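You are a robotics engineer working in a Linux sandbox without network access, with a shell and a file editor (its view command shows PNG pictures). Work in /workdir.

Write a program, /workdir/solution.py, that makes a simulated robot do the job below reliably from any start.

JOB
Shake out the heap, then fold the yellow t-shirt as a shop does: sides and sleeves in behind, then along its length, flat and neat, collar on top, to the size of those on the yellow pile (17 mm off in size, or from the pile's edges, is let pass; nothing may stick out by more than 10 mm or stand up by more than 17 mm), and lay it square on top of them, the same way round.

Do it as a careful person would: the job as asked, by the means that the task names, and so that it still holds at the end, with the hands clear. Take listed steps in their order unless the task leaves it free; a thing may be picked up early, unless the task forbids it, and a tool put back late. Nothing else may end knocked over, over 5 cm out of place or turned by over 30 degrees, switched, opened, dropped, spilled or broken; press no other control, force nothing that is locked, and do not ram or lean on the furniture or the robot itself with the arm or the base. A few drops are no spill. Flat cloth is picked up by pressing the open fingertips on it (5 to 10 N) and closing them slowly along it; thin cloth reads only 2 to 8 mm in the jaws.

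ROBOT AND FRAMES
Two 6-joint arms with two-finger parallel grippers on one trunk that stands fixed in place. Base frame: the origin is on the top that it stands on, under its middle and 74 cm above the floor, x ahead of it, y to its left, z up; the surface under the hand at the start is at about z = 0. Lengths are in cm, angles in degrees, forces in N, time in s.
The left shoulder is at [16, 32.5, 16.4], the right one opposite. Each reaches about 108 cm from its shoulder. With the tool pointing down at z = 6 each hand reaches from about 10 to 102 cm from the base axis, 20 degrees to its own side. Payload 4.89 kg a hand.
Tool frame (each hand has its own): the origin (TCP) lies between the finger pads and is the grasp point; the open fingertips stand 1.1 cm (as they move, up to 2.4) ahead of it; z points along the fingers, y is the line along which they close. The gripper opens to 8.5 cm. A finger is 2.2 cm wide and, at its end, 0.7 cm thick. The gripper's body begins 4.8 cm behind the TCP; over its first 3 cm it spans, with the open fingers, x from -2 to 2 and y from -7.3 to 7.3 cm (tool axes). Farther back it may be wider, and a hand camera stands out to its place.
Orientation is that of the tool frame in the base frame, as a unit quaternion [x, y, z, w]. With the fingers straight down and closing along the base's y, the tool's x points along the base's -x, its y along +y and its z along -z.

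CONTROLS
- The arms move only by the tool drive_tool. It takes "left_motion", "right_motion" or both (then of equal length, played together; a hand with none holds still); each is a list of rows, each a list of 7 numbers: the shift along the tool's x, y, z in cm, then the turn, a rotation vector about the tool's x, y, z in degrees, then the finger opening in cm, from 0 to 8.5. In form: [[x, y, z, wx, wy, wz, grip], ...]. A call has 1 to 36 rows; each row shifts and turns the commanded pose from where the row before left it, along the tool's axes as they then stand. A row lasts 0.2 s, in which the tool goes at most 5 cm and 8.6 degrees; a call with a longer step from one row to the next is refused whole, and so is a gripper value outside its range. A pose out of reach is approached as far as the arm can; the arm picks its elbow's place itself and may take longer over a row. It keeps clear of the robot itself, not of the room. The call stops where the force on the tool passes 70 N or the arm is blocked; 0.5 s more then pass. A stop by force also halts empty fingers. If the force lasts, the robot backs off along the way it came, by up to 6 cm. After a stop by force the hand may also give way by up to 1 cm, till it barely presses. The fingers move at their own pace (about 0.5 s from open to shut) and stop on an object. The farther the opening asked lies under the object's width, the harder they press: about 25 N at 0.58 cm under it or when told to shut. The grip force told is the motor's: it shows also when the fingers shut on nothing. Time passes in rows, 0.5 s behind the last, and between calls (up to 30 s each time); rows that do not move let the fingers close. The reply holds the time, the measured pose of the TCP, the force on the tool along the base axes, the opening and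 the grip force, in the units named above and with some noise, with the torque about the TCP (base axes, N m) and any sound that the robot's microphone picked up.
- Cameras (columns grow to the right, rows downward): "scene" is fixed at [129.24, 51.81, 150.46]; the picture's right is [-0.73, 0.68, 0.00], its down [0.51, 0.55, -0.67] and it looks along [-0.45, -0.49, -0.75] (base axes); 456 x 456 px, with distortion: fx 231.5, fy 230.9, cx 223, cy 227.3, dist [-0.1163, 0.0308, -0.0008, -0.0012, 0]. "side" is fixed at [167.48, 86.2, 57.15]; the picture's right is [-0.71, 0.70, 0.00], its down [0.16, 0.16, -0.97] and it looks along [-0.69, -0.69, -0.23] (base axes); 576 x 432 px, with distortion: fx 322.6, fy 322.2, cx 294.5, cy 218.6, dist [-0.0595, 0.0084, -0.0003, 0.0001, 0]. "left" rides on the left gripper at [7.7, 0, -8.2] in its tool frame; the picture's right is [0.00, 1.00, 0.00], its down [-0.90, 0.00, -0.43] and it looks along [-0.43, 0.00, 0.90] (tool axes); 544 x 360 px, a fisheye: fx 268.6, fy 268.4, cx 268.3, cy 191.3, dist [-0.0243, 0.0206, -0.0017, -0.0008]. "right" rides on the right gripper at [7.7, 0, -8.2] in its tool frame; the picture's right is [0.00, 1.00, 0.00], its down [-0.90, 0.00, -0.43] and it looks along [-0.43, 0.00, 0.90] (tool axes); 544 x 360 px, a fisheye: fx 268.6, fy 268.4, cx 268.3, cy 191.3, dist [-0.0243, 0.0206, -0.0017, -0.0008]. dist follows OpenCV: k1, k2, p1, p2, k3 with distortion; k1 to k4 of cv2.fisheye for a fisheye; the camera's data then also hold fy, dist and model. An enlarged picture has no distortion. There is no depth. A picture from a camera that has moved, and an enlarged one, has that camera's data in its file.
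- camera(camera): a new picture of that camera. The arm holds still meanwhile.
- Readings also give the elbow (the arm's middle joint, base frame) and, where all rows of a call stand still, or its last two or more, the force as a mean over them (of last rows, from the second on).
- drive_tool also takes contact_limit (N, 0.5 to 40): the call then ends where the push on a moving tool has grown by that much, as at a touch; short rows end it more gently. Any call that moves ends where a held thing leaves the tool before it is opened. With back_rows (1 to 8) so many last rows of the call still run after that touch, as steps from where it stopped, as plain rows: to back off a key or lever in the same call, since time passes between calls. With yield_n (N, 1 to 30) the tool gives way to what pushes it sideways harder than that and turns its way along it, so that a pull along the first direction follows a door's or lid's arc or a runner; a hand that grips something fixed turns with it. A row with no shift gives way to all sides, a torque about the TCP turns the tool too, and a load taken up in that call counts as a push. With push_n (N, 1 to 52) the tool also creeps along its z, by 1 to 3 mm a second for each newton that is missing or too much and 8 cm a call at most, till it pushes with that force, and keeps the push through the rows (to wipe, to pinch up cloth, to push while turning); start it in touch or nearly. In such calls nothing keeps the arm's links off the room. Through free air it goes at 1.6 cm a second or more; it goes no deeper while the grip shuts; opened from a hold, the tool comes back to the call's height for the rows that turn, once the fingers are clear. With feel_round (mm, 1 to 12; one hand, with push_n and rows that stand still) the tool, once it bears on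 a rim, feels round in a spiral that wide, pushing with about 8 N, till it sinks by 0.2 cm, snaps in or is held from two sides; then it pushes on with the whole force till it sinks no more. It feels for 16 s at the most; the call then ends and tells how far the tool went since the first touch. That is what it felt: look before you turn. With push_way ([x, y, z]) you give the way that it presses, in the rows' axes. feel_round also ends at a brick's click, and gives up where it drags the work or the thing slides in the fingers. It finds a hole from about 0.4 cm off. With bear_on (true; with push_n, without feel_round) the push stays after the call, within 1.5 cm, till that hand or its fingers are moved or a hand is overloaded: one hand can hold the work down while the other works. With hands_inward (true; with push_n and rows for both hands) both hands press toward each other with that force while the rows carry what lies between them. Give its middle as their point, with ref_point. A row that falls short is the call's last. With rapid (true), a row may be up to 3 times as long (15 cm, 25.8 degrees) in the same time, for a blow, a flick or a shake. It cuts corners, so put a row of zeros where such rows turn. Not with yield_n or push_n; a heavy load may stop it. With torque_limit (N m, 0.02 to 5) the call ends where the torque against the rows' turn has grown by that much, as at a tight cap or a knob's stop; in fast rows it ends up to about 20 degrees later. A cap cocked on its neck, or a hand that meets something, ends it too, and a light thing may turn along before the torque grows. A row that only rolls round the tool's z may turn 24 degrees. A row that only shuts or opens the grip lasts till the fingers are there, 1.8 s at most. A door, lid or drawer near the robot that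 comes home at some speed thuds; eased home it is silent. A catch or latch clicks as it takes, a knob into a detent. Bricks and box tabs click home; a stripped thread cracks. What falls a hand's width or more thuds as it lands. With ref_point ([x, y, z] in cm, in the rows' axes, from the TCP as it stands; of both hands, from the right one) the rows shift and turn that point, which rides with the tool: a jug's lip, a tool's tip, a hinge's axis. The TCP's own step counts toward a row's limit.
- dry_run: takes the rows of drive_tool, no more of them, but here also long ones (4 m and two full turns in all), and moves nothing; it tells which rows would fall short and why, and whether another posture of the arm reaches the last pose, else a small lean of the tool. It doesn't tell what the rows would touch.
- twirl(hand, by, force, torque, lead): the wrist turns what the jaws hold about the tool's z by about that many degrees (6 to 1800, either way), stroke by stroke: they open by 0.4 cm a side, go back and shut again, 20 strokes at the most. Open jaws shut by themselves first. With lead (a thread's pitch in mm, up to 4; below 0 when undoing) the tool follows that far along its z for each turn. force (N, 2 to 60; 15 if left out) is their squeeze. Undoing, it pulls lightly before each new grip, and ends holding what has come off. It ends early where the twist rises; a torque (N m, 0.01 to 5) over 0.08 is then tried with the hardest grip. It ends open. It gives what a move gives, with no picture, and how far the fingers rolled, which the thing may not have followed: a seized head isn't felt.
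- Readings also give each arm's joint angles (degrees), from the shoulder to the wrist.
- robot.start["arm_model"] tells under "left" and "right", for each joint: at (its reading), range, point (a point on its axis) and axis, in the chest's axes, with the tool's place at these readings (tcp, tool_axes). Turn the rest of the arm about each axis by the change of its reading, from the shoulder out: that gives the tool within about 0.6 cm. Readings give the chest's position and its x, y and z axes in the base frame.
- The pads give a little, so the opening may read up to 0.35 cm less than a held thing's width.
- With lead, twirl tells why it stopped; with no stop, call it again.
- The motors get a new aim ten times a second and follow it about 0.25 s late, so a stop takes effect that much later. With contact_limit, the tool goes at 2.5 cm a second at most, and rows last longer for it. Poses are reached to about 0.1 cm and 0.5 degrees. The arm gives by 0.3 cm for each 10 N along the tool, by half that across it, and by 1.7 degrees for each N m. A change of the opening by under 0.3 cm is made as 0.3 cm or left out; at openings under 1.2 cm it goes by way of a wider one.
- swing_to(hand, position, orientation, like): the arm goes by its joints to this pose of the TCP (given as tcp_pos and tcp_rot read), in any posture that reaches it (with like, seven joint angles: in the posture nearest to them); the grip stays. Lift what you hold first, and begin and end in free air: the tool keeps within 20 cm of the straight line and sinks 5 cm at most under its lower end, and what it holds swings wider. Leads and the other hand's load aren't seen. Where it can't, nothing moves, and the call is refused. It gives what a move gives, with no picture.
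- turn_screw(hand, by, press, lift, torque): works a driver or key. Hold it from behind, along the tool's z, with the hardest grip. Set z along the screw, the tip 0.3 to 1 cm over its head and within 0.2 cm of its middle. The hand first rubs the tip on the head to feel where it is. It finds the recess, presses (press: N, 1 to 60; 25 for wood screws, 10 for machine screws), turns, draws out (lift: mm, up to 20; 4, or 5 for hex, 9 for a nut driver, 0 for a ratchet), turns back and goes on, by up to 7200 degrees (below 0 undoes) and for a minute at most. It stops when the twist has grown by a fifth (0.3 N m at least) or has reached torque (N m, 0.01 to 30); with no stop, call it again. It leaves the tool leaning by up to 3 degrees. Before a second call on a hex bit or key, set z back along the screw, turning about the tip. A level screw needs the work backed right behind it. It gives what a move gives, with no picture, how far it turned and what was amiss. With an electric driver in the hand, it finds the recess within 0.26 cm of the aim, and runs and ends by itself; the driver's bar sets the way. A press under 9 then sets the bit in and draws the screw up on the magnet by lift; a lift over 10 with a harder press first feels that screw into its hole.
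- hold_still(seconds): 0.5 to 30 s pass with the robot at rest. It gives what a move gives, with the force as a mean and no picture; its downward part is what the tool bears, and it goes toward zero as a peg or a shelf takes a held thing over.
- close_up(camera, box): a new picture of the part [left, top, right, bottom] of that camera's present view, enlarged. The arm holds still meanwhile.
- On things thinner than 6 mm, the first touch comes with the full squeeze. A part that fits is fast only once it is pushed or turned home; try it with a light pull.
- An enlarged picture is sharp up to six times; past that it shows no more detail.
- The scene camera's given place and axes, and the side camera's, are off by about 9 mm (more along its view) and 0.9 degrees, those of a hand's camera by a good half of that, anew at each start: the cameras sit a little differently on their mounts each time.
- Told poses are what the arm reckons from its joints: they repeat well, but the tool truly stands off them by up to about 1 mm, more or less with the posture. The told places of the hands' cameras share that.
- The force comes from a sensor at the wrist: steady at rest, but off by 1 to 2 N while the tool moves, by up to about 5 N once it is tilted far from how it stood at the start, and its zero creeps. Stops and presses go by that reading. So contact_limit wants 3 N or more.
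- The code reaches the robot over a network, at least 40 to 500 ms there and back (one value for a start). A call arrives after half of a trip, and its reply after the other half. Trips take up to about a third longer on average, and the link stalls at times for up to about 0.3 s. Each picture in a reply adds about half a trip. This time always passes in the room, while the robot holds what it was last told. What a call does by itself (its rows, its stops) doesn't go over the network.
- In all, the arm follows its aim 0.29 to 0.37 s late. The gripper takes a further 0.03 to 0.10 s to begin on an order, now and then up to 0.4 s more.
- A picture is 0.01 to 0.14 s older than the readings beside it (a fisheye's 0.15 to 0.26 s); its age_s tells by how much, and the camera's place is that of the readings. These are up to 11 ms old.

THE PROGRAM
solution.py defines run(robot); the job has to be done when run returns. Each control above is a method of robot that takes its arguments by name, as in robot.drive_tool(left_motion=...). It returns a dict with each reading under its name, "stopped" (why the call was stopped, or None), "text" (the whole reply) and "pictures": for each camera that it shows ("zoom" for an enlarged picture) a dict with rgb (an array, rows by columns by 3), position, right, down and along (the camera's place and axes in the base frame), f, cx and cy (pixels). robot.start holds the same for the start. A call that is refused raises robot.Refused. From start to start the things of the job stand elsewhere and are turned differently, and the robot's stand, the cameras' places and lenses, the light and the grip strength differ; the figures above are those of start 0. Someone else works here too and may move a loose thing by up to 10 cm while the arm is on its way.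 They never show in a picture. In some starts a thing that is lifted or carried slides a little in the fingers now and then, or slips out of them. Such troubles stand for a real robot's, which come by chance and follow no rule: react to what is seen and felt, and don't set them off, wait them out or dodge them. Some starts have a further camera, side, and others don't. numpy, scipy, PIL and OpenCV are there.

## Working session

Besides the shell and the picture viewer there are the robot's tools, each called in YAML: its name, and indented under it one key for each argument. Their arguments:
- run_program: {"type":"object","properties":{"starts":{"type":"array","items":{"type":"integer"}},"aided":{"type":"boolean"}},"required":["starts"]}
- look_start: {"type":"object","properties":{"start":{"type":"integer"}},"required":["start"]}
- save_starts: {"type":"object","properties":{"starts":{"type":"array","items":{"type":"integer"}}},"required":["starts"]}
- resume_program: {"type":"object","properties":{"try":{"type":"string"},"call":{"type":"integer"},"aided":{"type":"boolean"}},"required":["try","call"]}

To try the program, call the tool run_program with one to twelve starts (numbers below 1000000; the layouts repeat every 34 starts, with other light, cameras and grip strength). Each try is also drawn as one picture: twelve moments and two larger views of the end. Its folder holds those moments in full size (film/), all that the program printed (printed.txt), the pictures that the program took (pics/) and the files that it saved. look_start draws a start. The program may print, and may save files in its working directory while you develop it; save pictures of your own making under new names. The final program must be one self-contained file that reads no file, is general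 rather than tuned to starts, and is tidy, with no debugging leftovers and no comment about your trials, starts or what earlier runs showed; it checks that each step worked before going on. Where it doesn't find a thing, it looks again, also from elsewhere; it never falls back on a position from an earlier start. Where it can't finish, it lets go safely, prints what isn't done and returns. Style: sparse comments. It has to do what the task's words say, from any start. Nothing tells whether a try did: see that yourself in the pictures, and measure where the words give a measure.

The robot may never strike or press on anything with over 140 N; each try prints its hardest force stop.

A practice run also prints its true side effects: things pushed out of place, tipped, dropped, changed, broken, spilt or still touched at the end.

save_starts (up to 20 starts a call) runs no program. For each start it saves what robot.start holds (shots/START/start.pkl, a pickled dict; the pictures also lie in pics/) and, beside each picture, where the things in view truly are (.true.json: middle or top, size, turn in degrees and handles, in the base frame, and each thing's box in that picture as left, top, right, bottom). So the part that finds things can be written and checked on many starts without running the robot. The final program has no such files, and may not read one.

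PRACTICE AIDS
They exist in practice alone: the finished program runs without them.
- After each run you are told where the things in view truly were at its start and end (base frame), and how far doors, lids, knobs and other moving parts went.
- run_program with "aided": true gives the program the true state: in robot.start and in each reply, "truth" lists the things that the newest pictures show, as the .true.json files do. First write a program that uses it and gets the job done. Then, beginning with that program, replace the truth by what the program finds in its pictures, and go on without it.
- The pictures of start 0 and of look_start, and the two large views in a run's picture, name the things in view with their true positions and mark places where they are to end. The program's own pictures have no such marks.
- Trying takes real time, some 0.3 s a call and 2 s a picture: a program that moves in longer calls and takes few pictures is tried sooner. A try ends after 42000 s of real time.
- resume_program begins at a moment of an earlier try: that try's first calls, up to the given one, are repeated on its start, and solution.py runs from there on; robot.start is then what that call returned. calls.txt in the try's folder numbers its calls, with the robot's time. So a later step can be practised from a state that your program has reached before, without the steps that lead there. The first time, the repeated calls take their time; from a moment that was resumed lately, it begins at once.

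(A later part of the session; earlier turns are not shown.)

```bash
cd /workdir; cat src/g_paths.py src/h_places.py
```

```text
# ---------------------------------------------------------------- the shirt and the ways it is handled

# Shirt coordinates: u runs from the collar to the hem, v across.
LENGTH, HALF_WIDTH = 41.5, 16.0
HALF_OUTLINE = [(0, 5.4), (4.3, 14.3), (9.5, 24.5), (17.7, 19.8), (17.2, HALF_WIDTH), (LENGTH, HALF_WIDTH)]
OUTLINE = np.array(HALF_OUTLINE + [(u, -v) for u, v in HALF_OUTLINE[::-1]])
SLEEVE_GRIP, HEM_GRIP, SHOULDER_U = np.array([10.0, 23.0]), np.array([39.7, 14.9]), 2.6
SLEEVE_SPAN, HEM_SPAN = 43.0, 30.0
HANG, LAY_BACK, LAY_CURVE = 44.0, 46.0, [(40, 37), (28, 28), (7, 4.5), (0, 1.0)]


class Frame:
    """Shirt coordinates laid on the table."""

    def __init__(self, origin, angle):
        self.origin, self.angle = np.asarray(origin, float), angle
        self.axes = np.array([heading(angle), heading(angle + 90)])

    def xy(self, uv):
        return self.origin + np.asarray(uv, float) @ self.axes

    def uv(self, xy):
        return (np.asarray(xy, float) - self.origin) @ self.axes.T


def hand_line(angle):
    """The bearing from the right hand to the left, counted so that turning between two of them never crosses the arms."""
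    return 90 + wrap(angle - 90)


def pinch_path(points, z, angle, opening):
    path = Path()
    path.add("above", [at(point, z + 7) for point in points], angle, opening)
    path.add("pinch", [at(point, z) for point in points], angle, weight=1.5)
    return path


def leave(path, way, opening, wipe):
    tips, angle = path.marks[-1][:, :3], path.marks[-1][1, 3]
    roll = path.marks[-1][:, 4:6].mean(0)
    path.add("open", tips + 0.1 * UP, angle, opening, roll)
    path.add("wipe", tips + wipe, angle, opening, roll)
    path.add("rise", tips + wipe + at(way, 5), angle, opening, roll)


class Lay:
    """Where hanging cloth is laid out: the hands end at `end`, going along `angle`, the left one on that side."""

    def __init__(self, end, angle, side, cost=0.0):
        self.end, self.way, self.side, self.cost = end, heading(angle), side, cost
        self.line = hand_line(angle + 90 * side)
        self.top = end - LAY_BACK * self.way

    def finish(self, path, gap):
        path.hold("stretch", self.top, HANG, self.line, gap)
        path.hold("shake", self.top, HANG - 10, self.line, gap)
        path.hold("shake", self.top, HANG, self.line, gap)
        for back, z in LAY_CURVE:
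            path.hold("lay", self.end - back * self.way, z, self.line, gap)
        path.weights[-1] = 1.0
        leave(path, self.way, 3.0, at(1.5 * self.way, 1.0))
        return path

    def path_from(self, points, opening, gap):
        line = hand_line(bearing(points[0] - points[1]))
        path = pinch_path(points, 0.0, line, opening)
        path.add("lift", [at(point, 6) for point in points], line)
        path.carry("lift", self.top, HANG, self.line, min(max(dist(*points) - 2, 20), gap - 2))
        return self.finish(path, gap)


def side_fold_path(frame, grips, crease, order):
    """Takes the sleeve and the hem corner (u, v) over the crease; with order 1 the left hand has the hem."""
    grips, opening, side = np.array(grips)[::-order], 2.5, np.sign(crease)
    line, inward = hand_line(frame.angle + 90 - 90 * order), -side * frame.axes[1]
    path = pinch_path(frame.xy(grips), 0.0, line, opening)
    radius = np.abs(grips[:, 1] - crease) - opening / 2
    feet = frame.xy(np.c_[grips[:, 0], [crease, crease]])
    for turn in (30, 60, 90, 120, 150, 180):
        across, up = heading(turn)
        heights = 0.5 + 0.9 * radius * up + turn / 180
        path.add("fold", np.c_[feet - np.outer(radius * across, inward), heights], line, roll=inward * turn / 5)
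    path.weights[-1] = 1.0
    leave(path, inward, 2.5, at(1.5 * inward, 1.0))
    return path


def pile_keys(path, pile, side, gap, length):
    """Lays the hanging strip on the pile: the hem first, then the collar over it."""
    line, hang = hand_line(bearing(pile.way) + 90 * side), length - SHOULDER_U + 1.2
    collar = pile.centre + pile.way * (pile.length / 2 - 0.3)
    crease = pile.length - 0.6
    touch = 2 * crease + 3.6 - length
    (path.carry if path.marks else path.hold)("lift", collar - touch * pile.way, pile.top + hang + 1.5, line, gap)
    for back, height, roll in ((touch, hang - 1.5, 0), (touch + 5, hang - 5, 0), (touch + 11, hang - 11, 0),
                               (crease + 1, crease - 1, 0), (crease - 4, crease - 3.5, 5), (crease - 10.5, crease - 7.5, 15),
                               (6.3, 8.5, 25), (SHOULDER_U + 0.2, 1.8, 35)):
        path.hold("lay", collar - back * pile.way, pile.top + height, line, gap, roll=roll * pile.way)
    path.weights[-1] = 1.5
    leave(path, 0.2 * pile.way, 1.6, at(2.8 * pile.way, 0.4))
    return path


def place_path(frame, grips, length, pile, side):
    """Lifts the strip by its shoulders (u, v) and takes it to the pile."""
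    grips = np.array(grips)[::side]
    line, gap = hand_line(frame.angle + 90 * side), dist(*grips) - 0.3
    path = pinch_path(frame.xy(grips), 0.4, line, 3.5)
    for along, height in ((2.5, 5), (11, 19), (19, 32), (24, length + 1)):
        path.hold("lift", frame.xy(grips.mean(0) + [along, 0]), height, line, gap)
    return pile_keys(path, pile, side, gap, length)


# ---------------------------------------------------------------- choosing where to work

class Layout:
    """Ranks the places on the table for laying the shirt out and for folding it."""

    def __init__(self, planner):
        self.planner, self.scene, self.arms = planner, planner.scene, planner.rig.arms
        self.grid = Grid((15, 0), 92, 4.0)
        self.ease = {z: [self._ease(arm, z) for arm in self.arms] for z in (0.0, HANG)}
        spots = MAP.points()[::5, ::5, :2][self.scene.free[::5, ::5] > 10]
        self.angles = np.tile(np.arange(0, 360, 15), len(spots))
        self.centres = np.repeat(spots, 24, axis=0)
        ways = np.stack([np.cos(np.radians(self.angles)), np.sin(np.radians(self.angles))], -1)
        self.axes = np.stack([ways, ways[:, ::-1] * [-1, 1]], 1)
        self.pile_sides = {side: self._pile_cost(side) for side in (1, -1)}
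        self.folding = {side: self._folding_places(side) for side in (1, -1)}
        log("layout", self.pile_sides, {k: [(l.end.round().tolist(), round(bearing(l.way)), round(l.cost, 1)) for l in v] for k, v in self.folding.items()})  # dev

    def _ease(self, arm, z):
        tips = self.grid.points(z)[:, :, None]
        leans = np.array([size * heading(way) for size in (25, 50) for way in range(0, 360, 45)] + [(0, 0)])
        states = np.zeros((*tips.shape[:2], len(leans), 7))
        states[..., 3] = np.degrees(np.arctan2(tips[..., 1] - arm.base[1], tips[..., 0] - arm.base[0]))
        states[..., 4:6] = leans
        rots = rotations(states)
        room = arm.solve(tips - REACH * rots[..., 2], rots)[2]
        return np.minimum((strain(room) + (leans ** 2).sum(1) / 700).min(-1), 100)

    def effort(self, left, right, z=0.0):
        """A quick guess at the cost of having the hands at these places."""
        lines = [np.stack([arm.base[:2] + 0 * tip, tip], -2)[..., None, :, :] for arm, tip in zip(self.arms, (left, right))]
        apart = segment_gaps(*lines)[..., 0, 0]
        reach = sum(self.grid.sample(ease, tip) for ease, tip in zip(self.ease[z], (left, right)))
        return reach + 0.08 * np.maximum(0, 15 - apart) ** 2

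    def _xy(self, u, v):
        """That spot of the shirt for every candidate place."""
        return self.centres + np.array([u - LENGTH / 2, v]) @ self.axes

    def _pair(self, u, v, z=0.0):
        return self.effort(self._xy(u, v), self._xy(u, -v), z)

    def _crowding(self, outline):
        ring = np.concatenate([np.linspace(a, b, 5)[1:] for a, b in zip(outline, np.roll(outline, -1, axis=0))])
        margin = np.min([MAP.sample(self.scene.free, self._xy(*uv)) for uv in ring], axis=0)
        return 0.25 * np.maximum(0, 5 - margin) ** 2 + 10 * np.maximum(0, -margin)

    def _laying(self, u, side, gap):
        return self._pair(u - LAY_BACK, side * gap / 2, HANG) + self._pair(u, side * gap / 2)

    def _best(self, costs, count):
        """The cheapest candidates that differ from one another."""
        costs, chosen = costs.copy(), []
        while len(chosen) < count and costs.min() < 100:
            k = costs.argmin()
            chosen.append(k)
            costs[(np.linalg.norm(self.centres - self.centres[k], axis=1) < 7) & (np.abs(wrap(self.angles - self.angles[k])) < 20)] = np.inf
        return chosen

    def _pile_cost(self, side):
        path = Path()
        pile_keys(path, self.scene.pile, side, 15.4, LENGTH)
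        return self.planner.fit(path).cost

    def _folding_places(self, side):
        """Lays, with the left hand on that side, after which the shirt can be folded and taken to the pile."""
        crease, costs = self.scene.pile.width / 2, self._crowding(OUTLINE - [[2, 0]] * (OUTLINE[:, :1] < 5))
        for flap in (1, -1):
            spots = [[self._xy(u, flap * across) for u, across in (grip, (grip[0], 2 * crease - grip[1]))] for grip in (SLEEVE_GRIP, HEM_GRIP)]
            costs += np.minimum(*(sum(self.effort(*pair) for pair in zip(*spots[::order])) for order in (1, -1)))
        costs += np.minimum(*(self._pair(SHOULDER_U, 7.7 * s) + self.pile_sides[s] - min(self.pile_sides.values()) for s in (1, -1)))
        costs += self._laying(HEM_GRIP[0], side, HEM_SPAN)
        lays = []
        for k in self._best(costs, 8):
            frame = Frame(self._xy(0, 0)[k], self.angles[k])
            lay = Lay(frame.xy((HEM_GRIP[0], 0)), frame.angle, side, self._crowding(OUTLINE)[k])
            bound = min([120.0] + [other.cost + 10 for other in lays])
            lay.cost += self.planner.fit(lay.finish(Path(), HEM_SPAN), bound=bound).cost
            if lay.cost < bound:
                lay.cost += self.folding_cost(frame, bound - lay.cost)
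            if lay.cost < bound:
                lays.append(lay)
        return sorted(lays, key=lambda lay: lay.cost)

    def folding_cost(self, frame, bound):
        cost = 0.0
        for flap in (1, -1):
            grips = np.array([SLEEVE_GRIP, HEM_GRIP]) * [1, flap]
            cost += self.side_fold(frame, grips, flap * self.scene.pile.width / 2, bound - cost).cost
        least = min(self.pile_sides.values())
        return cost + self.placing(frame, [(SHOULDER_U, 7.7), (SHOULDER_U, -7.7)], LENGTH, bound - cost + least).cost - least

    def _cheapest(self, paths, bound):
        best = NO_PLAN
        for path in sorted(paths, key=lambda path: self.effort(*path.marks[1][:, :2])):
            if bound > 0:
                best = min(best, self.planner.fit(path, bound=min(bound, best.cost)), key=lambda plan: plan.cost)
        return best

    def side_fold(self, frame, grips, crease, bound=150.0):
        return self._cheapest([side_fold_path(frame, grips, crease, order) for order in (1, -1)], bound)

    def placing(self, frame, grips, length, bound=250.0):
        sides = [side for side, cost in self.pile_sides.items() if cost < bound] or [1, -1]
        return self._cheapest([place_path(frame, grips, length, self.scene.pile, side) for side in sides], bound)

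    def opening_places(self, gap, length):
        """Lays after which the end that comes down first, `length` behind the hands, can be taken for the last lay."""
        outline = np.array([(LENGTH - length, 17), (LENGTH - 8, 17), (LENGTH, gap / 2 + 2)])
        costs = self._crowding(np.concatenate([outline, outline[::-1] * [1, -1]]))
        onward = {side: min([60.0] + [lay.cost for lay in lays]) for side, lays in self.folding.items()}
        grips = {side: self._pair(LENGTH - length + 4, -side * 14) for side in (1, -1)}
        costs += sum(np.minimum(*(1.5 * grips[s] + onward[s * face] for s in (1, -1))) for face in (1, -1)) / 2 - min(onward.values())
        lays = []
        for side in (1, -1):
            total = costs + self._laying(LENGTH, side, gap)
            lays += [Lay(self._xy(LENGTH, 0)[k], self.angles[k], side, total[k]) for k in self._best(total, 6)]
        return sorted(lays, key=lambda lay: lay.cost)

    def spreading(self, options, opening, gap, twists):
        """The cheapest of the options (the two hands' grips, lays), as its plan and its lay."""
        best, chosen, tries = NO_PLAN, None, []
        for points, lays in options:
            line = hand_line(bearing(points[0] - points[1]))
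            pinches = self.planner.plans(pinch_path(points, 0.0, line, opening), twists, 100.0)[:3]
            tries += [(pinches[0].cost + lay.cost + abs(lay.line - line) / 90, points, lay, pinches) for lay in lays if pinches]
        for least, points, lay, pinches in sorted(tries, key=lambda entry: entry[0])[:8]:
            if least < best.cost:
                pairs = [pinch.twists for pinch in pinches] if len(twists) > 4 else twists
                plan = self.planner.fit(lay.path_from(points, opening, gap), pairs, min(150.0, best.cost - lay.cost))
                if plan.cost + lay.cost < best.cost:
                    best, chosen = plan, lay
                    best.cost += lay.cost
        return best, chosen
```

```bash
cd /workdir; cat src/i_eyes.py; cat src/dev.py dev.py 2>/dev/null; cat tools/build.sh tools/fake.py
```

```text
# ---------------------------------------------------------------- looking

SURVEY = [pose((48, 26), 50, 0, 8.5, (8, 0)), pose((42, 26), 48, -75, 8.5, (3, -10)),
          pose((22, 18), 48, 0, 8.5, (45, 0)), pose((45, 25), 45, 70, 8.5, (3, 8))]
MIRROR = np.array([1, -1, 1, -1, 1, -1, 1])


class Eyes:
    """The two hand cameras."""

    def __init__(self, rig):
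        self.rig, self.errors, self.table = rig, np.zeros((2, 6)), None
        self.lenses = [View(rig.robot.start["pictures"][hand]) for hand in HANDS]
        rot = rotations(rig.state[0])
        self.mount_place, self.mount_axes = (self.lenses[0].place - rig.state[0, :3]) @ rot, self.lenses[0].axes @ rot
        self.mount_place, self.mount_axes = np.array([7.7, 0, -8.2]), np.array([[0, 1, 0], [-.902, 0, -.431], [-.431, 0, .902]])  # dev

    def shoot(self, i, around=None):
        if around is None:
            reply = self.rig.robot.camera(camera=HANDS[i])
        else:
            spots = self._pixels(i, self.rig.state[i], around)
            limit = self.lenses[i].clear.shape[::-1]
            box = np.clip([spots.min(0), spots.max(0)], 0, limit).round().astype(int)
            reply = self.rig.robot.close_up(camera=HANDS[i], box=box.ravel().tolist())
        view = View(reply["pictures"][HANDS[i] if around is None else "zoom"], i)
        view.hide(*blockers(self.rig.arms, self.rig.state, i))
        view.remount(self.errors[i])
        keep(TAG[0], dict(pic=reply["pictures"][HANDS[i] if around is None else "zoom"], state=self.rig.state.copy(), truth=reply.get("truth"), cam=HANDS[i], errors=self.errors))  # dev
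        tell(reply)  # dev
        return view

    def survey(self, rise=0.0):
        views = []
        for state in SURVEY:
            state = changed(state, (0, -rise, rise))
            self.rig.travel(state, state * MIRROR)
            views += [self.shoot(0), self.shoot(1)]
        if not self.errors.any():
            self.errors = calibrate(views)
        return views

    def _camera(self, states):
        rots = rotations(states)
        return states[..., :3] + rots @ self.mount_place, self.mount_axes @ rots.swapaxes(-1, -2)

    def _pixels(self, i, states, points):
        places, axes = self._camera(states)
        return self.lenses[i].project((points - places[..., None, :]) @ axes.swapaxes(-1, -2))

    def _vantage(self, points, distance, earlier):
        """The hand, and the states of both, for a good view of the points from above and not as the earlier ones."""
        rig, count, middle, best = self.rig, 400, points.mean(0), (np.inf,)
        for i in (0, 1):
            states = np.zeros((count, 2, 7))
            yaws = rig.random.uniform(-np.pi, np.pi, count)
            states[:, i, 3], states[..., 6] = np.degrees(yaws), 8.5
            states[:, i, 4:6] = 14 * np.c_[np.cos(yaws), np.sin(yaws)] + rig.random.normal(0, 14, (count, 2))
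            places, axes = self._camera(states[:, i])
            sights = unit(axes[:, 2] - 0.21 * axes[:, 1])
            farther = rig.random.uniform(0.85, 1.15, (count, 1))
            states[:, i, :3] = middle - distance * farther * sights - places
            costs = (1 + sights[:, 2]) * 30 + 10 * (farther[:, 0] - 1) ** 2
            costs += np.linalg.norm(states[:, i, :3] - rig.state[i, :3], axis=1) / 50
            costs += np.abs([rig.unwound(i, state)[3] - rig.state[i, 3] for state in states[:, i]]) / 90
            for view in earlier:
                costs += np.maximum(0, 18 - np.degrees(np.arccos(sights @ unit(middle - view.place)))) ** 2 / 10
            spots = self._pixels(i, states[:, i], points)
            outside = ((spots < 5) | (spots > np.array(self.lenses[i].clear.shape[::-1]) - 5)).any(-1)
            eyes = self._camera(states[:, i])[0][:, None] + 0 * points
            lines = np.stack([eyes + unit(points - eyes), points + 0 * eyes], -2)
            for k, parked in enumerate(self._parking(1 - i)):
                states[:, 1 - i] = parked
                links, radii = blockers(rig.arms, states, i)
                hidden = outside | (segment_gaps(lines, links) < radii).any(-1)
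                total = costs + 40 * hidden.mean(1) + 3 * strain(rig.room(states)) + 0.7 * (k > 0)
                total += np.maximum(0, -15 - MAP.sample(self.table, states[..., :2])).sum(1)
                best = min(best, (total.min(), i, states[total.argmin()].copy()), key=lambda entry: entry[0])
        return best[1:]

    def _parking(self, i):
        state, arm = self.rig.state[i], self.rig.arms[i]
        ways = [way * np.sign(arm.base[1]) for way in (-50, 0, 50, 110)]
        return [changed(state, z=max(state[2], 20), grip=8.5)] + [pose(arm.base[:2] + 36 * heading(way), 30, way, 8.5) for way in ways]

    def look(self, centre, z, radius, distance, count=2, enlarged=False):
        points = np.array([at(centre + radius * share * heading(way), z) for share in (0.5, 1) for way in range(0, 360, 30)])
        points = points[enlarged | (MAP.sample(self.table, points[:, :2]) > -2)]
        views = []
        for _ in range(count):
            i, states = self._vantage(points, distance, views)
            self.rig.travel(*states)
            views.append(self.shoot(i, points if enlarged else None))
        return views


class Shape:
    """The outline of one yellow thing on a level plane, with its print."""

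    def __init__(self, views, centre, z, table, shunned):
        self.grid = grid = Grid(centre, 45, 0.2)
        xy = grid.points()[..., :2]
        allowed = (MAP.sample(table, xy) > 0) & (MAP.sample(shunned, xy) < 0.5)
        seen, *masks = zip(*(self._layers(*view.flat(grid, z), allowed) for view in views))
        mask, printed, red = (votes(layer, seen) > share for layer, share in zip(masks, (0.99, 0.4, 0.4)))
        pieces = grid.pieces(grid.close(mask, -0.35), 100)
        if not pieces:
            raise Trouble("nothing yellow is seen there")
        self.mask = ndimage.binary_fill_holes(pieces[0])
        self.depth, self.rim, self.inner = grid.depth(self.mask), grid.outline(self.mask), xy[self.mask][::7]
        self.area, self.centre = self.mask.sum() * grid.cell ** 2, self.inner.mean(0)
        self.printed, self.red = xy[printed & self.mask], xy[red & self.mask]
        self.cut = (grid.sample(grid.depth(np.any(seen, axis=0)), self.rim) < 0.7).mean()

    def _layers(self, rgb, seen, allowed):
        grid = self.grid
        yellow, red = colours(rgb, seen & allowed)
        yellow = np.any([np.zeros_like(seen)] + grid.pieces(grid.close(yellow & seen & allowed, 0.3), 8), axis=0)
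        shade = grey(rgb)
        busy = grid.blur((shade - grid.blur(shade, 0.5)) ** 2, 0.6) > 0.075 ** 2
        patches = grid.close(busy & seen & ~yellow & grid.grow(yellow, 6), -0.3)
        red &= patches
        printed = [patch for patch in grid.pieces(grid.close(patches, 1.5), 6) if (patch & red).sum() * grid.cell ** 2 > 0.6]
        printed = np.any([np.zeros_like(seen)] + printed, axis=0)
        within = grid.fill(hull(grid.points()[yellow][:, :2])) if yellow.any() else yellow
        return seen, ndimage.binary_fill_holes(yellow | grid.grow(printed, 0.8) & within), printed, red & printed

    def red_side(self, way):
        """How far the print's red part lies to the left of its middle, looking along the way; 0 without a print."""
        if not len(self.red):
            return 0.0
        return np.median(self.red @ perp(way)) - np.percentile(self.printed @ perp(way), (2, 98)).mean()

    def inside(self, point, depth):
        """The nearest spot that lies that deep in the cloth."""
        deep = self.grid.points()[self.depth >= depth][:, :2]
        return deep[np.linalg.norm(deep - point, axis=1).argmin()]

    def hem(self, halves=(HALF_WIDTH, HALF_WIDTH), reach=13.0, angles=range(0, 360, 10)):
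        """The frame in which the hem and the ends of the two sides fit the outline best, and their mean miss."""
        marks = np.array([(LENGTH, v) for v in np.linspace(1.5 - halves[1], halves[0] - 1.5, 12)]
                         + [(LENGTH - u, v) for u in np.linspace(2, reach, 8) for v in (halves[0], -halves[1])])

        def misses(guess):
            return self.grid.sample(self.depth, Frame(guess[:2], guess[2]).xy(marks - [LENGTH, 0]))

        def miss(guess):
            printed = len(self.red) > 0 and (self.printed.mean(0) - guess[:2]) @ heading(guess[2]) > -10
            return np.minimum(np.abs(misses(guess)), 2.5).mean() + printed

        guesses = []
        for angle in angles:
            u, v = Frame((0, 0), angle).uv(self.inner).T
            band = v[u > u.max() - 10]
            guesses.append([*Frame((0, 0), angle).xy((u.max() - 1, (band.min() + band.max() - halves[0] + halves[1]) / 2)), angle])
        fits = [least_squares(misses, guess, loss="cauchy", f_scale=0.5, x_scale=[1, 1, 4], diff_step=1e-3).x for guess in sorted(guesses, key=miss)[:6]]
        best = min(fits, key=miss)
        return Frame(best[:2] - LENGTH * heading(best[2]), best[2]), miss(best)

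    def edge(self, frame, side, low, high):
        """How far out the outline runs on that side, at each cm between the two u."""
        u, v = frame.uv(self.rim).T
        return np.array([np.max(side * v[np.abs(u - spot) < 0.5], initial=0.0) for spot in np.arange(low, high + 0.1)])

    def corners(self):
        """The tips of the outline, each with its sharpness."""
        ring = hull(self.rim)
        near = [(np.linalg.norm(self.inner - point, axis=1) < 3.5).sum() * 7 * self.grid.cell ** 2 for point in ring]
        chosen = []
        for k in np.argsort(near):
            if all(dist(ring[k], point) > 5 for point, _ in chosen):
                chosen.append((ring[k], 1 - near[k] / (0.5 * math.pi * 3.5 ** 2)))
        return chosen


def relief(views, grid, heights):
    """The height of each cell, where the weave looks the same in all views."""
    def weave(view, z):
        image = cv2.cvtColor(view.flat(grid, z)[0], cv2.COLOR_RGB2GRAY)
        image = grid.blur(image, 0.08) - grid.blur(image, 0.5)
        return image / np.sqrt(grid.blur(image ** 2, 0.6) + 2.0)

    costs = np.array([grid.blur(np.var([weave(view, z) for view in views], axis=0), 0.7) for z in heights])
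    best = np.clip(costs.argmin(0), 1, len(heights) - 2)
    below, there, above = (np.take_along_axis(costs, best[None] + k, 0)[0] for k in (-1, 0, 1))
    return heights[best] + (heights[1] - heights[0]) * np.clip((below - above) / (2 * (below - 2 * there + above) + 1e-9), -1, 1)


def as_pile(views, centre, table):
    """The folded shirts that the views show there, with the side of their print's red part; None for anything else."""
    grid = Grid(centre, 6, 0.1)
    heights = relief(views, grid, np.arange(0.5, 14, 0.25))
    top = float(np.median(heights))
    shape = Shape(views, centre, top - 0.8, table, np.linalg.norm(MAP.points()[..., :2] - centre, axis=-1) > 19)
    middle, sides, angle = cv2.minAreaRect(shape.rim.astype(np.float32))
    frame = Frame(middle, angle + 90 * (sides[1] > sides[0]))
    log("as_pile", top, np.median(np.abs(heights - top)), shape.area / np.prod(sides), sides, len(shape.printed), shape.cut)  # dev
    if np.median(np.abs(heights - top)) > 0.4 or shape.area < 0.82 * np.prod(sides) or not len(shape.red):
        return None
    if frame.uv(shape.printed.mean(0))[0] > 0:
        frame = Frame(middle, frame.angle + 180)
    spots = np.arange(-7, 7.1)
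    left, right = (shape.edge(frame, side, -7, 7) for side in (1, -1))
    turn = math.degrees(np.polyfit(spots, (left - right) / 2, 1)[0])
    ahead, behind = (np.percentile(shape.edge(Frame(middle, frame.angle - 90), side, -7, 7), 80) for side in (1, -1))
    pile = Box(frame.xy(((ahead - behind) / 2, np.median(left - right) / 2)), heading(frame.angle + turn), ahead + behind, np.median(left + right), top)
    pile.red_side = shape.red_side(pile.way)
    log("pile", pile.centre.round(2), round(bearing(pile.way), 1), pile.length, pile.width, pile.top, pile.red_side)  # dev
    return pile


import pickle, time
T0 = time.time()
COUNT = [0]
def keep(name, obj):
    COUNT[0] += 1
    with open("k%03d_%s.pkl" % (COUNT[0], name), "wb") as f: pickle.dump(obj, f)
def log(*a):
    with open("log.txt", "a") as f: print(*a, file=f)
def say(rig, tag):
    L = rig.reply
    log(tag, "t=%.1f real=%.0f" % (L["clock"], time.time() - T0), *[f"{h[0]}:{L[h+'_tcp_pos']} F{L[h+'_wrist_force']} w{L[h+'_width']}" for h in HANDS], L["stopped"] or "")
def tee(rep):
    for t in rep.get("truth", []):
        if t["name"] == "yellow t-shirt": return t
def snap(rig, cam, name, centre=None, radius=30):
    robot = rig.robot
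    if centre is None:
        rep = robot.camera(camera=cam); pic = rep["pictures"][cam]
    else:
        if cam in HANDS:
            i = HANDS.index(cam); R = rotations(rig.state[i]); p0 = CAMS[cam]
            v = View(dict(p0, position=rig.state[i, :3] + R @ [7.7, 0, -8.2], right=R[:, 1], down=R @ [-.902, 0, -.431], along=R @ [-.431, 0, .902]))
        else: v = View(CAMS[cam])
        u = v.pixels(centre); r = v.focal[0] * math.atan(radius / dist(centre, v.place)); h, w = v.rgb.shape[:2]
        rep = robot.close_up(camera=cam, box=[int(max(0, u[0] - r)), int(max(0, u[1] - r)), int(min(w, u[0] + r)), int(min(h, u[1] + r))]); pic = rep["pictures"]["zoom"]
    keep(name, dict(pic=pic, state=rig.state.copy(), truth=rep.get("truth"), cam=cam))
    t = tee(rep)
    if t: log("   ", name, t["own_corners"], t["neck"], t["lies_open"], t["top_z"])
    return rep
CAMS = {}
KEYS = {(41, 59, 28, 39, 5, 34): 0, (40, 49, 28, 39, 5, 32): 1, (56, 3, 30, 51, -50, 27): 2, (52, 58, 37, 39, 2, 32): 3, (41, 60, 29, 39, 4, 30): 4, (40, 45, 36, 39, 2, 36): 5, (41, 52, 34, 47, 1, 29): 6, (44, 55, 31, 46, 9, 31): 7, (40, 46, 36, 39, 5, 35): 8, (54, 14, 33, 59, -49, 34): 9, (42, 55, 35, 39, 4, 34): 10, (56, 7, 29, 47, -46, 31): 11, (41, 54, 29, 47, 2, 30): 12, (39, 54, 32, 56, 2, 31): 13, (60, 2, 30, 54, -47, 35): 14, (54, 57, 26, 47, 8, 36): 15, (47, 1, 27, 45, -34, 37): 16, (46, 11, 37, 58, -37, 35): 17, (45, 61, 30, 38, 7, 37): 18, (55, 10, 28, 48, -36, 35): 19, (44, 56, 30, 39, 5, 33): 20, (55, 11, 27, 56, -36, 34): 21, (44, 60, 27, 39, 3, 36): 22, (37, 55, 27, 39, 2, 35): 23, (45, 52, 28, 39, 3, 36): 24, (55, 10, 32, 60, -51, 34): 25, (42, 58, 34, 47, 3, 32): 26, (46, 62, 29, 47, 1, 27): 27, (42, 60, 31, 46, 9, 30): 28, (56, 6, 37, 55, -33, 35): 29, (44, 51, 28, 39, 5, 37): 30, (47, 63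, 29, 39, 3, 35): 31, (52, 56, 35, 39, 0, 36): 32, (39, 52, 32, 47, 9, 32): 33}
def which(robot):
    k = np.array(robot.start['left_tcp_pos'] + robot.start['right_tcp_pos'])
    return min(KEYS.items(), key=lambda e: dist(e[0], k))[1]
#!/bin/bash
cd /workdir; cat $(ls src/[a-y]_*.py) src/dev.py "$@" > solution.py
import pickle,numpy as np,sys,os
from scipy.spatial.transform import Rotation
class Fake:
    Refused=RuntimeError
    def __init__(s,i,g):
        s.start=pickle.load(open(f'/workdir/shots/{i}/start.pkl','rb')); s.cur={k:v for k,v in s.start.items()}; s.g=g
        import json
        s.start['truth']=json.load(open(f'/workdir/shots/{i}/pics/000_scene.true.json'))['things']
        s.arms={h:g['Arm'](s.start,h) for h in('left','right')}; s.calls=0
    def drive_tool(s,**kw):
        s.cur=dict(s.cur); n=0; s.calls+=1
        for h in('left','right'):
            rows=kw.get(h+'_motion')
            if not rows: continue
            n=len(rows); assert n<=36
            p=np.array(s.cur[h+'_tcp_pos'],float);R=Rotation.from_quat(s.cur[h+'_tcp_rot']).as_matrix(); k=3 if kw.get('rapid') else 1
            for r in rows:
                assert np.linalg.norm(r[:3])<=5*k and np.linalg.norm(r[3:6])<=8.6*k and 0<=r[6]<=8.5,r
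                p=p+R@np.array(r[:3]);R=R@Rotation.from_rotvec(r[3:6],degrees=True).as_matrix()
            j=s.arms[h].solve(p,R)[0]
            s.cur.update({h+'_tcp_pos':list(np.round(p,2).tolist()),h+'_tcp_rot':list(Rotation.from_matrix(R).as_quat()),h+'_width':max(0.4,rows[-1][6]),h+'_joint angles':[j[0],j[1],0,*j[2:]]})
        s.cur['clock']+=n*.2+.7
        return s.cur
    def hold_still(s,seconds): s.cur=dict(s.cur); s.cur['clock']+=seconds; return s.cur
    def dry_run(s,**kw): return {'text':''}
    def camera(s,camera): return {'pictures':s.start['pictures'],'truth':s.start['truth']}
    def close_up(s,camera,box): return {'pictures':{'zoom':s.start['pictures'][camera]},'truth':s.start['truth']}
if __name__=='__main__':
    g={}; exec(open('/workdir/solution.py').read(),g); os.makedirs('/tmp/fk',exist_ok=True); os.chdir('/tmp/fk')
    for i in sys.argv[1:]: print('== start',i); g['run'](Fake(int(i),g))
```

```bash
cd /workdir; cat exp/e5.py; echo ------; cat exp/f3.py; echo -----; cat exp/f2.py | head -120; cat tools/lib.py tools/scn.py
```

```text
def tip(w): return 1.1+math.sqrt(32.66-(w/2-0.6)**2)-4.398
def run(robot):
    CAMS.update(robot.start['pictures'])
    rig=Rig(robot); s=which(robot)
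    order=[2,9,11,14,16,17,19,21,25,29]; v=order.index(s)
    sh=tee(robot.start); oc=np.array(sh['own_corners'])[:,:2]; c=np.array(sh['centre'])[:2]
    far=c[0]+31; mid=-6.0
    def pinch(A,B,w=3.5,lean=15,force=True,z0=0.9):
        u=unit(A-B); yaw=bearing(u)
        mk=lambda z,g:np.array([pose(A+u*2.3*math.sin(math.radians(lean)),z,yaw-180,g,u*lean),pose(B-u*2.3*math.sin(math.radians(lean)),z,yaw,g,-u*lean)])
        up=mk(14,w); rig.travel(*up,floor=14); say(rig,'above')
        up=np.array([rig.unwound(i,up[i]) for i in (0,1)])
        def Z(z,g): o=up.copy(); o[:,2]=z; o[:,6]=g; return o
        if force:
            rig.follow([Z(tip(w)+z0,w)]); say(rig,'near')
            st=rig.state.copy(); rows=[]
            for k,g in enumerate([w,w,w,w*.75,w*.5,w*.25,0,0]):
                r=st.copy(); r[:,6]=g; r[:,2]+=0.002*k; rows.append(r)
            rig.play(np.array(rows),push_n=7)
        else:
            z=tip(w)+0.15
            rig.follow([Z(z+1.5,w),Z(z,w),Z(z,w),Z(z+.06,w*.75),Z(z+.12,w*.5),Z(z+.18,w*.25),Z(z+.24,0),Z(z+.3,0)])
        say(rig,'pinched')
    def pair(x,z,gap,lean=15,g=0):
        return np.array([pose((x,mid+gap/2),z,-90,g,(0,lean)),pose((x,mid-gap/2),z,90,g,(0,-lean))])
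    def stretch(x,z,gap,most):
        rig.follow([pair(x,z,most)],contact_limit=4); say(rig,'stretch')
        return dist(rig.state[0,:2],rig.state[1,:2])
    def shake(x,z,gap):
        a,b=pair(x,z,gap),pair(x,z-10,gap)
        rig.follow([b,b,a,a,b,b,a],step=14,turn=24,rapid=True); say(rig,'shake')
    def lay(kind,gap,hang,sign):
        end=(far-6-hang) if sign<0 else far-8
        X=lambda d:end-sign*d
        if kind==0:
            rig.follow([pair(X(hang+6),hang+5,gap),pair(X(hang-2),hang-3,gap),pair(X(8),6,gap),pair(X(0),3.2,gap)],step=[4.6,3,3,3])
        elif kind==1:
            rig.follow([pair(X(10),hang+8,gap)])
            rig.follow([pair(X(hang+6),hang+6,gap),pair(X(hang-2),hang-12,gap),pair(X(10),6,gap),pair(X(0),3.2,gap)],step=[14.5,14.5,14.5,4],turn=24,rapid=True)
        elif kind==2:
            rig.follow([pair(X(hang+8),hang+5,gap),pair(X(hang+2),hang-6,gap),pair(X(18),5,gap),pair(X(0),3.2,gap)],step=[4.6,4.6,4.6,4.6])
        say(rig,'laid')
        rig.follow([pair(end,3.2,gap,g=4),pair(end,3.25,gap,g=4),pair(end,8,gap+4,g=4)])
    def look(name):
        rig.travel(pose((far-20,mid),50,0,8.5,(10,0)),pose((45,-42),35,60,8.5)); say(rig,'view')
        rep=snap(rig,'left',name+'_wide'); snap(rig,'left',name,np.array([far-25,mid,0]),30)
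        return tee(rep)
    A,B=sorted([oc[2],oc[3]],key=lambda p:-p[1])
    pinch(A+unit(c-A)*1.0,B+unit(c-B)*1.0,w=3.0,force=v%2==0)
    up=rig.state.copy(); up[:,2]=12
    rig.follow([up,pair(42,42,26)]); say(rig,'lifted')
    gap=stretch(42,42,26,48)-1.0
    shake(42,42,gap)
    snap(rig,'side','hang1',np.array([42,mid,28.]),32); snap(rig,'left','hang1l')
    lay(v%3,gap,35,-1)
    t=look('lay1')
    if t['lies_open']<0.15: return
    oc=np.array(t['own_corners'])[:,:2]; neck=np.array(t['neck'])[:2]; c=np.array(t['centre'])[:2]
    if v<5: P=[p+unit(c-p)*2.0 for p in oc[:2]]
    else: P=[neck+0.6*(p-neck) for p in oc[2:]]; P=[p+unit(oc[:2].mean(0)-neck)*0.5 for p in P]
    A,B=sorted(P,key=lambda p:-p[1])
    pinch(A,B,w=4.0,force=v%2==1)
    g0=dist(A,B)-1
    up=rig.state.copy(); up[:,2]=8
    rig.follow([up,pair(42,46,g0)]); say(rig,'lifted')
    gap=stretch(42,46,g0,40)-0.7
    if v%2: shake(42,46,gap)
    snap(rig,'side','hang2',np.array([42,mid,28.]),32)
    lay((v+1)%3,gap,40,1 if v in (0,1,2,5,6) else -1)
    look('lay2')
------
def side_fold(rig,pts,o,a,sign,f,w,roll_end,tag,zend,gap):
    n=perp(a)*sign
    axis=a*np.sign((pts[0]-pts[1])@a)
    pinch2(rig,pair([at(p,0) for p in pts],axis,w,splay=10),w)
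    snap(rig,'left',tag+'pl'); snap(rig,'right',tag+'pr')
    d=np.array([(p-o)@n-f-w/2 for p in pts]); base=np.array([p-n*((p-o)@n-f) for p in pts])
    keys=[]
    for t in (25,50,75,100,125,150,180):
        c,s=math.cos(math.radians(t)),math.sin(math.radians(t))
        P=[at(base[i]+n*(d[i]*c+0.3*t/180),0.5+0.9*d[i]*s+(zend-0.5)*t/180) for i in (0,1)]
        keys.append(near_yaw(pair(P,axis,0,splay=10,roll=-n*roll_end*t/180),rig.state))
    log('room',rig.room(np.array(keys)).round(1))
    rig.follow(keys,step=3.5); say(rig,'over'); snap(rig,'left',tag+'l'); snap(rig,'right',tag+'r')
    e=keys[-1].copy(); e[:,6]=gap; e[:,2]+=0.1
    e2=e.copy(); e2[:,:2]-=n*0.1
    e3=e.copy(); e3[:,:2]-=n*3.5
    e4=e3.copy(); e4[:,:2]-=n*1; e4[:,2]+=4
    rig.follow([e,e2,e3,e4],step=[3,3,1.2,4.6]); say(rig,'released')
def sides(rig):
    o=np.array([19.15,-3.05]); a=heading(-2)
    S=lambda u,v:o+a*u+perp(a)*v
    side_fold(rig,[np.array([30.6,19.2]),np.array([58.7,10.9])],o,a,1,9.0,2.5,35,'L',1.2,1.4)
    side_fold(rig,[np.array([59.0,-19.9]),np.array([28.7,-26.6])],o,a,-1,9.0,2.5,55,'R',1.6,1.4)
    stereo(rig,'fold2',S(20,0),26,44)
    snap(rig,'side','fold2s',at(S(20,0),3),24)
def zfold(rig):
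    o=np.array([19.0,-3.0]); a=heading(-2.2); n=perp(a)
    S=lambda u,v:o+a*u+n*v
    w=3.5; V=(7.7,-7.7)
    pinch2(rig,pair([at(S(2.6,v),0) for v in V],n,w),w,z0=0.4)
    snap(rig,'left','pl'); snap(rig,'right','pr')
    K=lambda u,z,roll=0:near_yaw(pair([at(S(u,v),z) for v in V],n,0,roll=a*roll),rig.state)
    rig.follow([K(5,5),K(14,19),K(24,32),K(32,41)],step=4); say(rig,'lifted'); snap(rig,'side','hang',at(S(32,0),21),25); snap(rig,'left','hangl')
    # hem to touch at u=32; fold at u=14; collar to end at u=37
    rig.follow([K(32,38.5),K(27,35),K(21,29),K(15,21.5)],step=3); say(rig,'hem down'); snap(rig,'side','hemdown',at(S(24,0),10),22)
    rig.follow([K(20,19,5),K(26,14.5,15),K(31,8.5,25),K(34.5,1.8,35)],step=3); say(rig,'over'); snap(rig,'side','over',at(S(26,0),3),18)
    e=rig.state.copy(); e[:,6]=1.6; e[:,2]+=0.1
    e2=e.copy(); e2[:,:2]+=a*0.1
    e3=e.copy(); e3[:,:2]+=a*3.5
    e4=e3.copy(); e4[:,:2]+=a*1; e4[:,2]+=4
    rig.follow([e,e2,e3,e4],step=[3,3,1.2,4.6]); say(rig,'released')
    stereo(rig,'final',S(26,0),18); snap(rig,'side','finals',at(S(26,0),2),16)
def run(robot):
    rig=begin(robot)
    if robot.start['clock']<100: sides(rig)
    else: zfold(rig)
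-----
def run(robot):
    rig=begin(robot)
    o=np.array([19.0,-3.0]); a=heading(-2.2); n=perp(a)
    S=lambda u,v:o+a*u+n*v
    w=4.0; f=22.9
    pinch(rig,pair([at(S(40.7,7.6),0),at(S(40.7,-7.6),0)],n,w),w,z0=0.6)
    d=40.7-w/2-f; keys=[]
    for t in (20,40,60,80,100,120,140,160,180):
        c,s=math.cos(math.radians(t)),math.sin(math.radians(t))
        keys.append(near_yaw(pair([at(S(f+d*c+1.5*t/180,v),0.8+0.85*d*s+2.2*t/180) for v in (7.8,-7.8)],n,0,roll=-a*18*t/180),rig.state))
    log('room',rig.room(np.array(keys)).round(1))
    rig.follow(keys[:5],step=3); say(rig,'half'); snap(rig,'side','hemmid',at(S(22,0),6),22)
    rig.follow(keys[5:],step=3); say(rig,'over')
    release(rig,-a*3)
    look(rig,'fold3',S(12,0),20); snap(rig,'side','fold3s',at(S(12,0),3),18)
    w=5.0
    pinch(rig,pair([at(S(f-1.5,7.4),0),at(S(f-1.5,-7.4),0)],n,w),w,z0=1.5)
    keys=[near_yaw(pair([at(S(u,v),z) for v in (7.5,-7.5)],n,0),rig.state) for u,z in ((f-2,6),(f-7,16),(f-12,24),(f-12,30))]
    rig.follow(keys,step=3.5); say(rig,'lifted'); snap(rig,'side','hang3',at(S(f-12,0),18),18)
    c=np.array([42.,-5.]); b=heading(0); m=perp(b)
    def K(d,z,roll): return near_yaw(pair([at(c+b*(11.45-d)+m*v,z) for v in (7.5,-7.5)],m,0,roll=-b*roll),rig.state)
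    keys=[K(-1,25,0),K(6,20,5),K(12,15,10),K(17,9,15),K(21.5,2.0,20)]
    log('room',rig.room(densify(np.array([rig.state]+keys))).round(1))
    rig.follow(keys[:1],step=4); say(rig,'over pile');  snap(rig,'side','hang4',at(c+b*11,15),18)
    rig.follow(keys[1:],step=3); say(rig,'laid'); snap(rig,'side','laid',at(c,4),18)
    release(rig,-b*3,grip=4,rise=6)
    look(rig,'final',c,20); snap(rig,'side','finals',at(c,2),16)
import glob,pickle,re,sys,os,json,time
for _f in sorted(glob.glob('/workdir/src/[a-y]_*.py')): exec(compile(open(_f).read(),_f,'exec'))
def ld(f): return pickle.load(open(f,'rb'))
def log(*a): print(*a)
def keep(*a): pass
np.set_printoptions(linewidth=200,suppress=True,precision=2)
def grid(tiles,cols,path='/workdir/view/g.png'):
    h=max(t.shape[0] for t in tiles);w=max(t.shape[1] for t in tiles);out=[]
    for t in tiles:
        if t.ndim==2: t=np.dstack([t]*3)
        o=np.zeros((h,w,3),'u1');o[:t.shape[0],:t.shape[1]]=t;out.append(o)
    while len(out)%cols: out.append(np.zeros((h,w,3),'u1'))
    cv2.imwrite(path,np.vstack([np.hstack(out[i:i+cols]) for i in range(0,len(out),cols)])[...,::-1])
def label(t,s,y=14,c=(255,0,0)):
    t=np.ascontiguousarray(t); cv2.putText(t,str(s),(3,y),0,0.5,c,1,cv2.LINE_AA); return t
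class Stub:
    def __init__(s,state): s.state=state; s.arms=ARMS
ARMS=[Arm(ld('/workdir/shots/2/start.pkl'),h) for h in HANDS]
def mkview(d,errors=None):
    i=HANDS.index(d['cam']); v=View(d['pic'],i); v.hide(*blockers(ARMS,d['state'],i))
    if errors is not None: v.remount(errors[i])
    return v
SURVEYS=[0,1,2,9,12,15,17,18,20,27,28,32]
def survey(s): 
    D=[dict(ld(f),cam='left' if 'left' in f else 'right') for f in sorted(glob.glob(f'/workdir/runs/006_start{s}/k*t[0-3].pkl'))]
    return [mkview(d) for d in D],{t['name']+str(t['centre'][2]>3 and 'folded' in t['name']):t for d in D for t in d['truth']}
if os.path.exists('/workdir/view/g.png'): os.remove('/workdir/view/g.png')
def draw(S,V,z=0.3,half=32,px=320):
    g=Grid(S.centre,half,2*half/px); im=V.flat(g,z)[0].copy()
    for P,c in((S.printed[::5],(0,0,255)),(S.red,(255,0,0))):
        for p in P: im[tuple(np.clip(g.cells(p).astype(int),0,px-1)[::-1])]=c
    cv2.polylines(im,[g.cells(S.rim).round().astype('i4')],True,(0,130,0)); return g,im
exec(open('/workdir/tools/lib.py').read())
TB=ld('/tmp/TB.pkl');TH=ld('/tmp/TH.pkl')
def truth(s):
    T={}
    for f in glob.glob(f'/workdir/shots/{s}/pics/*.true.json'):
        for t in json.load(open(f))['things']:
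            if t['name']=='yellow t-shirt': T['shirt']=t
            if t['name']=='folded yellow t-shirt' and t['centre'][2]>3: T['pile']=t
    return T
def scene_of(s):
    T=truth(s); st=ld(f'/workdir/shots/{s}/start.pkl')
    class R: start=st
    rig=Rig(R); c=np.array(T['shirt']['centre'][:2])
    k=min(SURVEYS,key=lambda k:dist(truth(k)['shirt']['centre'][:2],c))
    sc=Scene(rig,MAP.fill(TB[k]),TH[k][1]); p=T['pile']
    sc.set_pile(Box(np.array(p['centre'][:2]),heading(p['yaw']+90),22.9,18.9,5.0))
    return rig,sc,T
def show(pl,rig):
    if pl.states is None: return 'none'
    L=pl.states[...,4:6]; n=np.linalg.norm(L,axis=-1)
    return 'cost %.1f tw %s pinch %s max %s end %s room %.1f'%(pl.cost,pl.twists,L[1].round().tolist(),n.max(0).round(),L[-4].round().tolist(),rig.room(densify(pl.states)).min())
def parts(arm,st):
    rot=rotations(st); j,l,r=arm.solve(st[:3],rot)
    own=segment_gaps(l[:3],l[5:])-LINK_RADII[:3,None]-LINK_RADII[5:]
    hand=segment_gaps(l[4:5],l[8:])-LINK_RADII[4]-LINK_RADII[8:]
    mast=segment_gaps(MAST,l[2:])-MAST_RADII[:,None]-LINK_RADII[2:]
    a=np.unravel_index(own.argmin(),own.shape); m=np.unravel_index(mast.argmin(),mast.shape)
    return 'r%.1f j%s own%d-%d %.1f hand %.1f mast%d-%d %.1f'%(r,j.round().astype(int),a[0],a[1]+5,own.min(),hand.min(),m[0],m[1]+2,mast.min()),l
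def explain(rig,pl):
    for st,g in zip(pl.states,pl.stages):
        a,b=parts(rig.arms[0],st[0]),parts(rig.arms[1],st[1]); G=segment_gaps(a[1],b[1])-LINK_RADII[:,None]-LINK_RADII
        print(g,st[0,:6].round().astype(int),a[0],'|',st[1,:6].round().astype(int),b[0],'| gap %.1f'%G.min(),[int(x) for x in np.unravel_index(G.argmin(),G.shape)])
```

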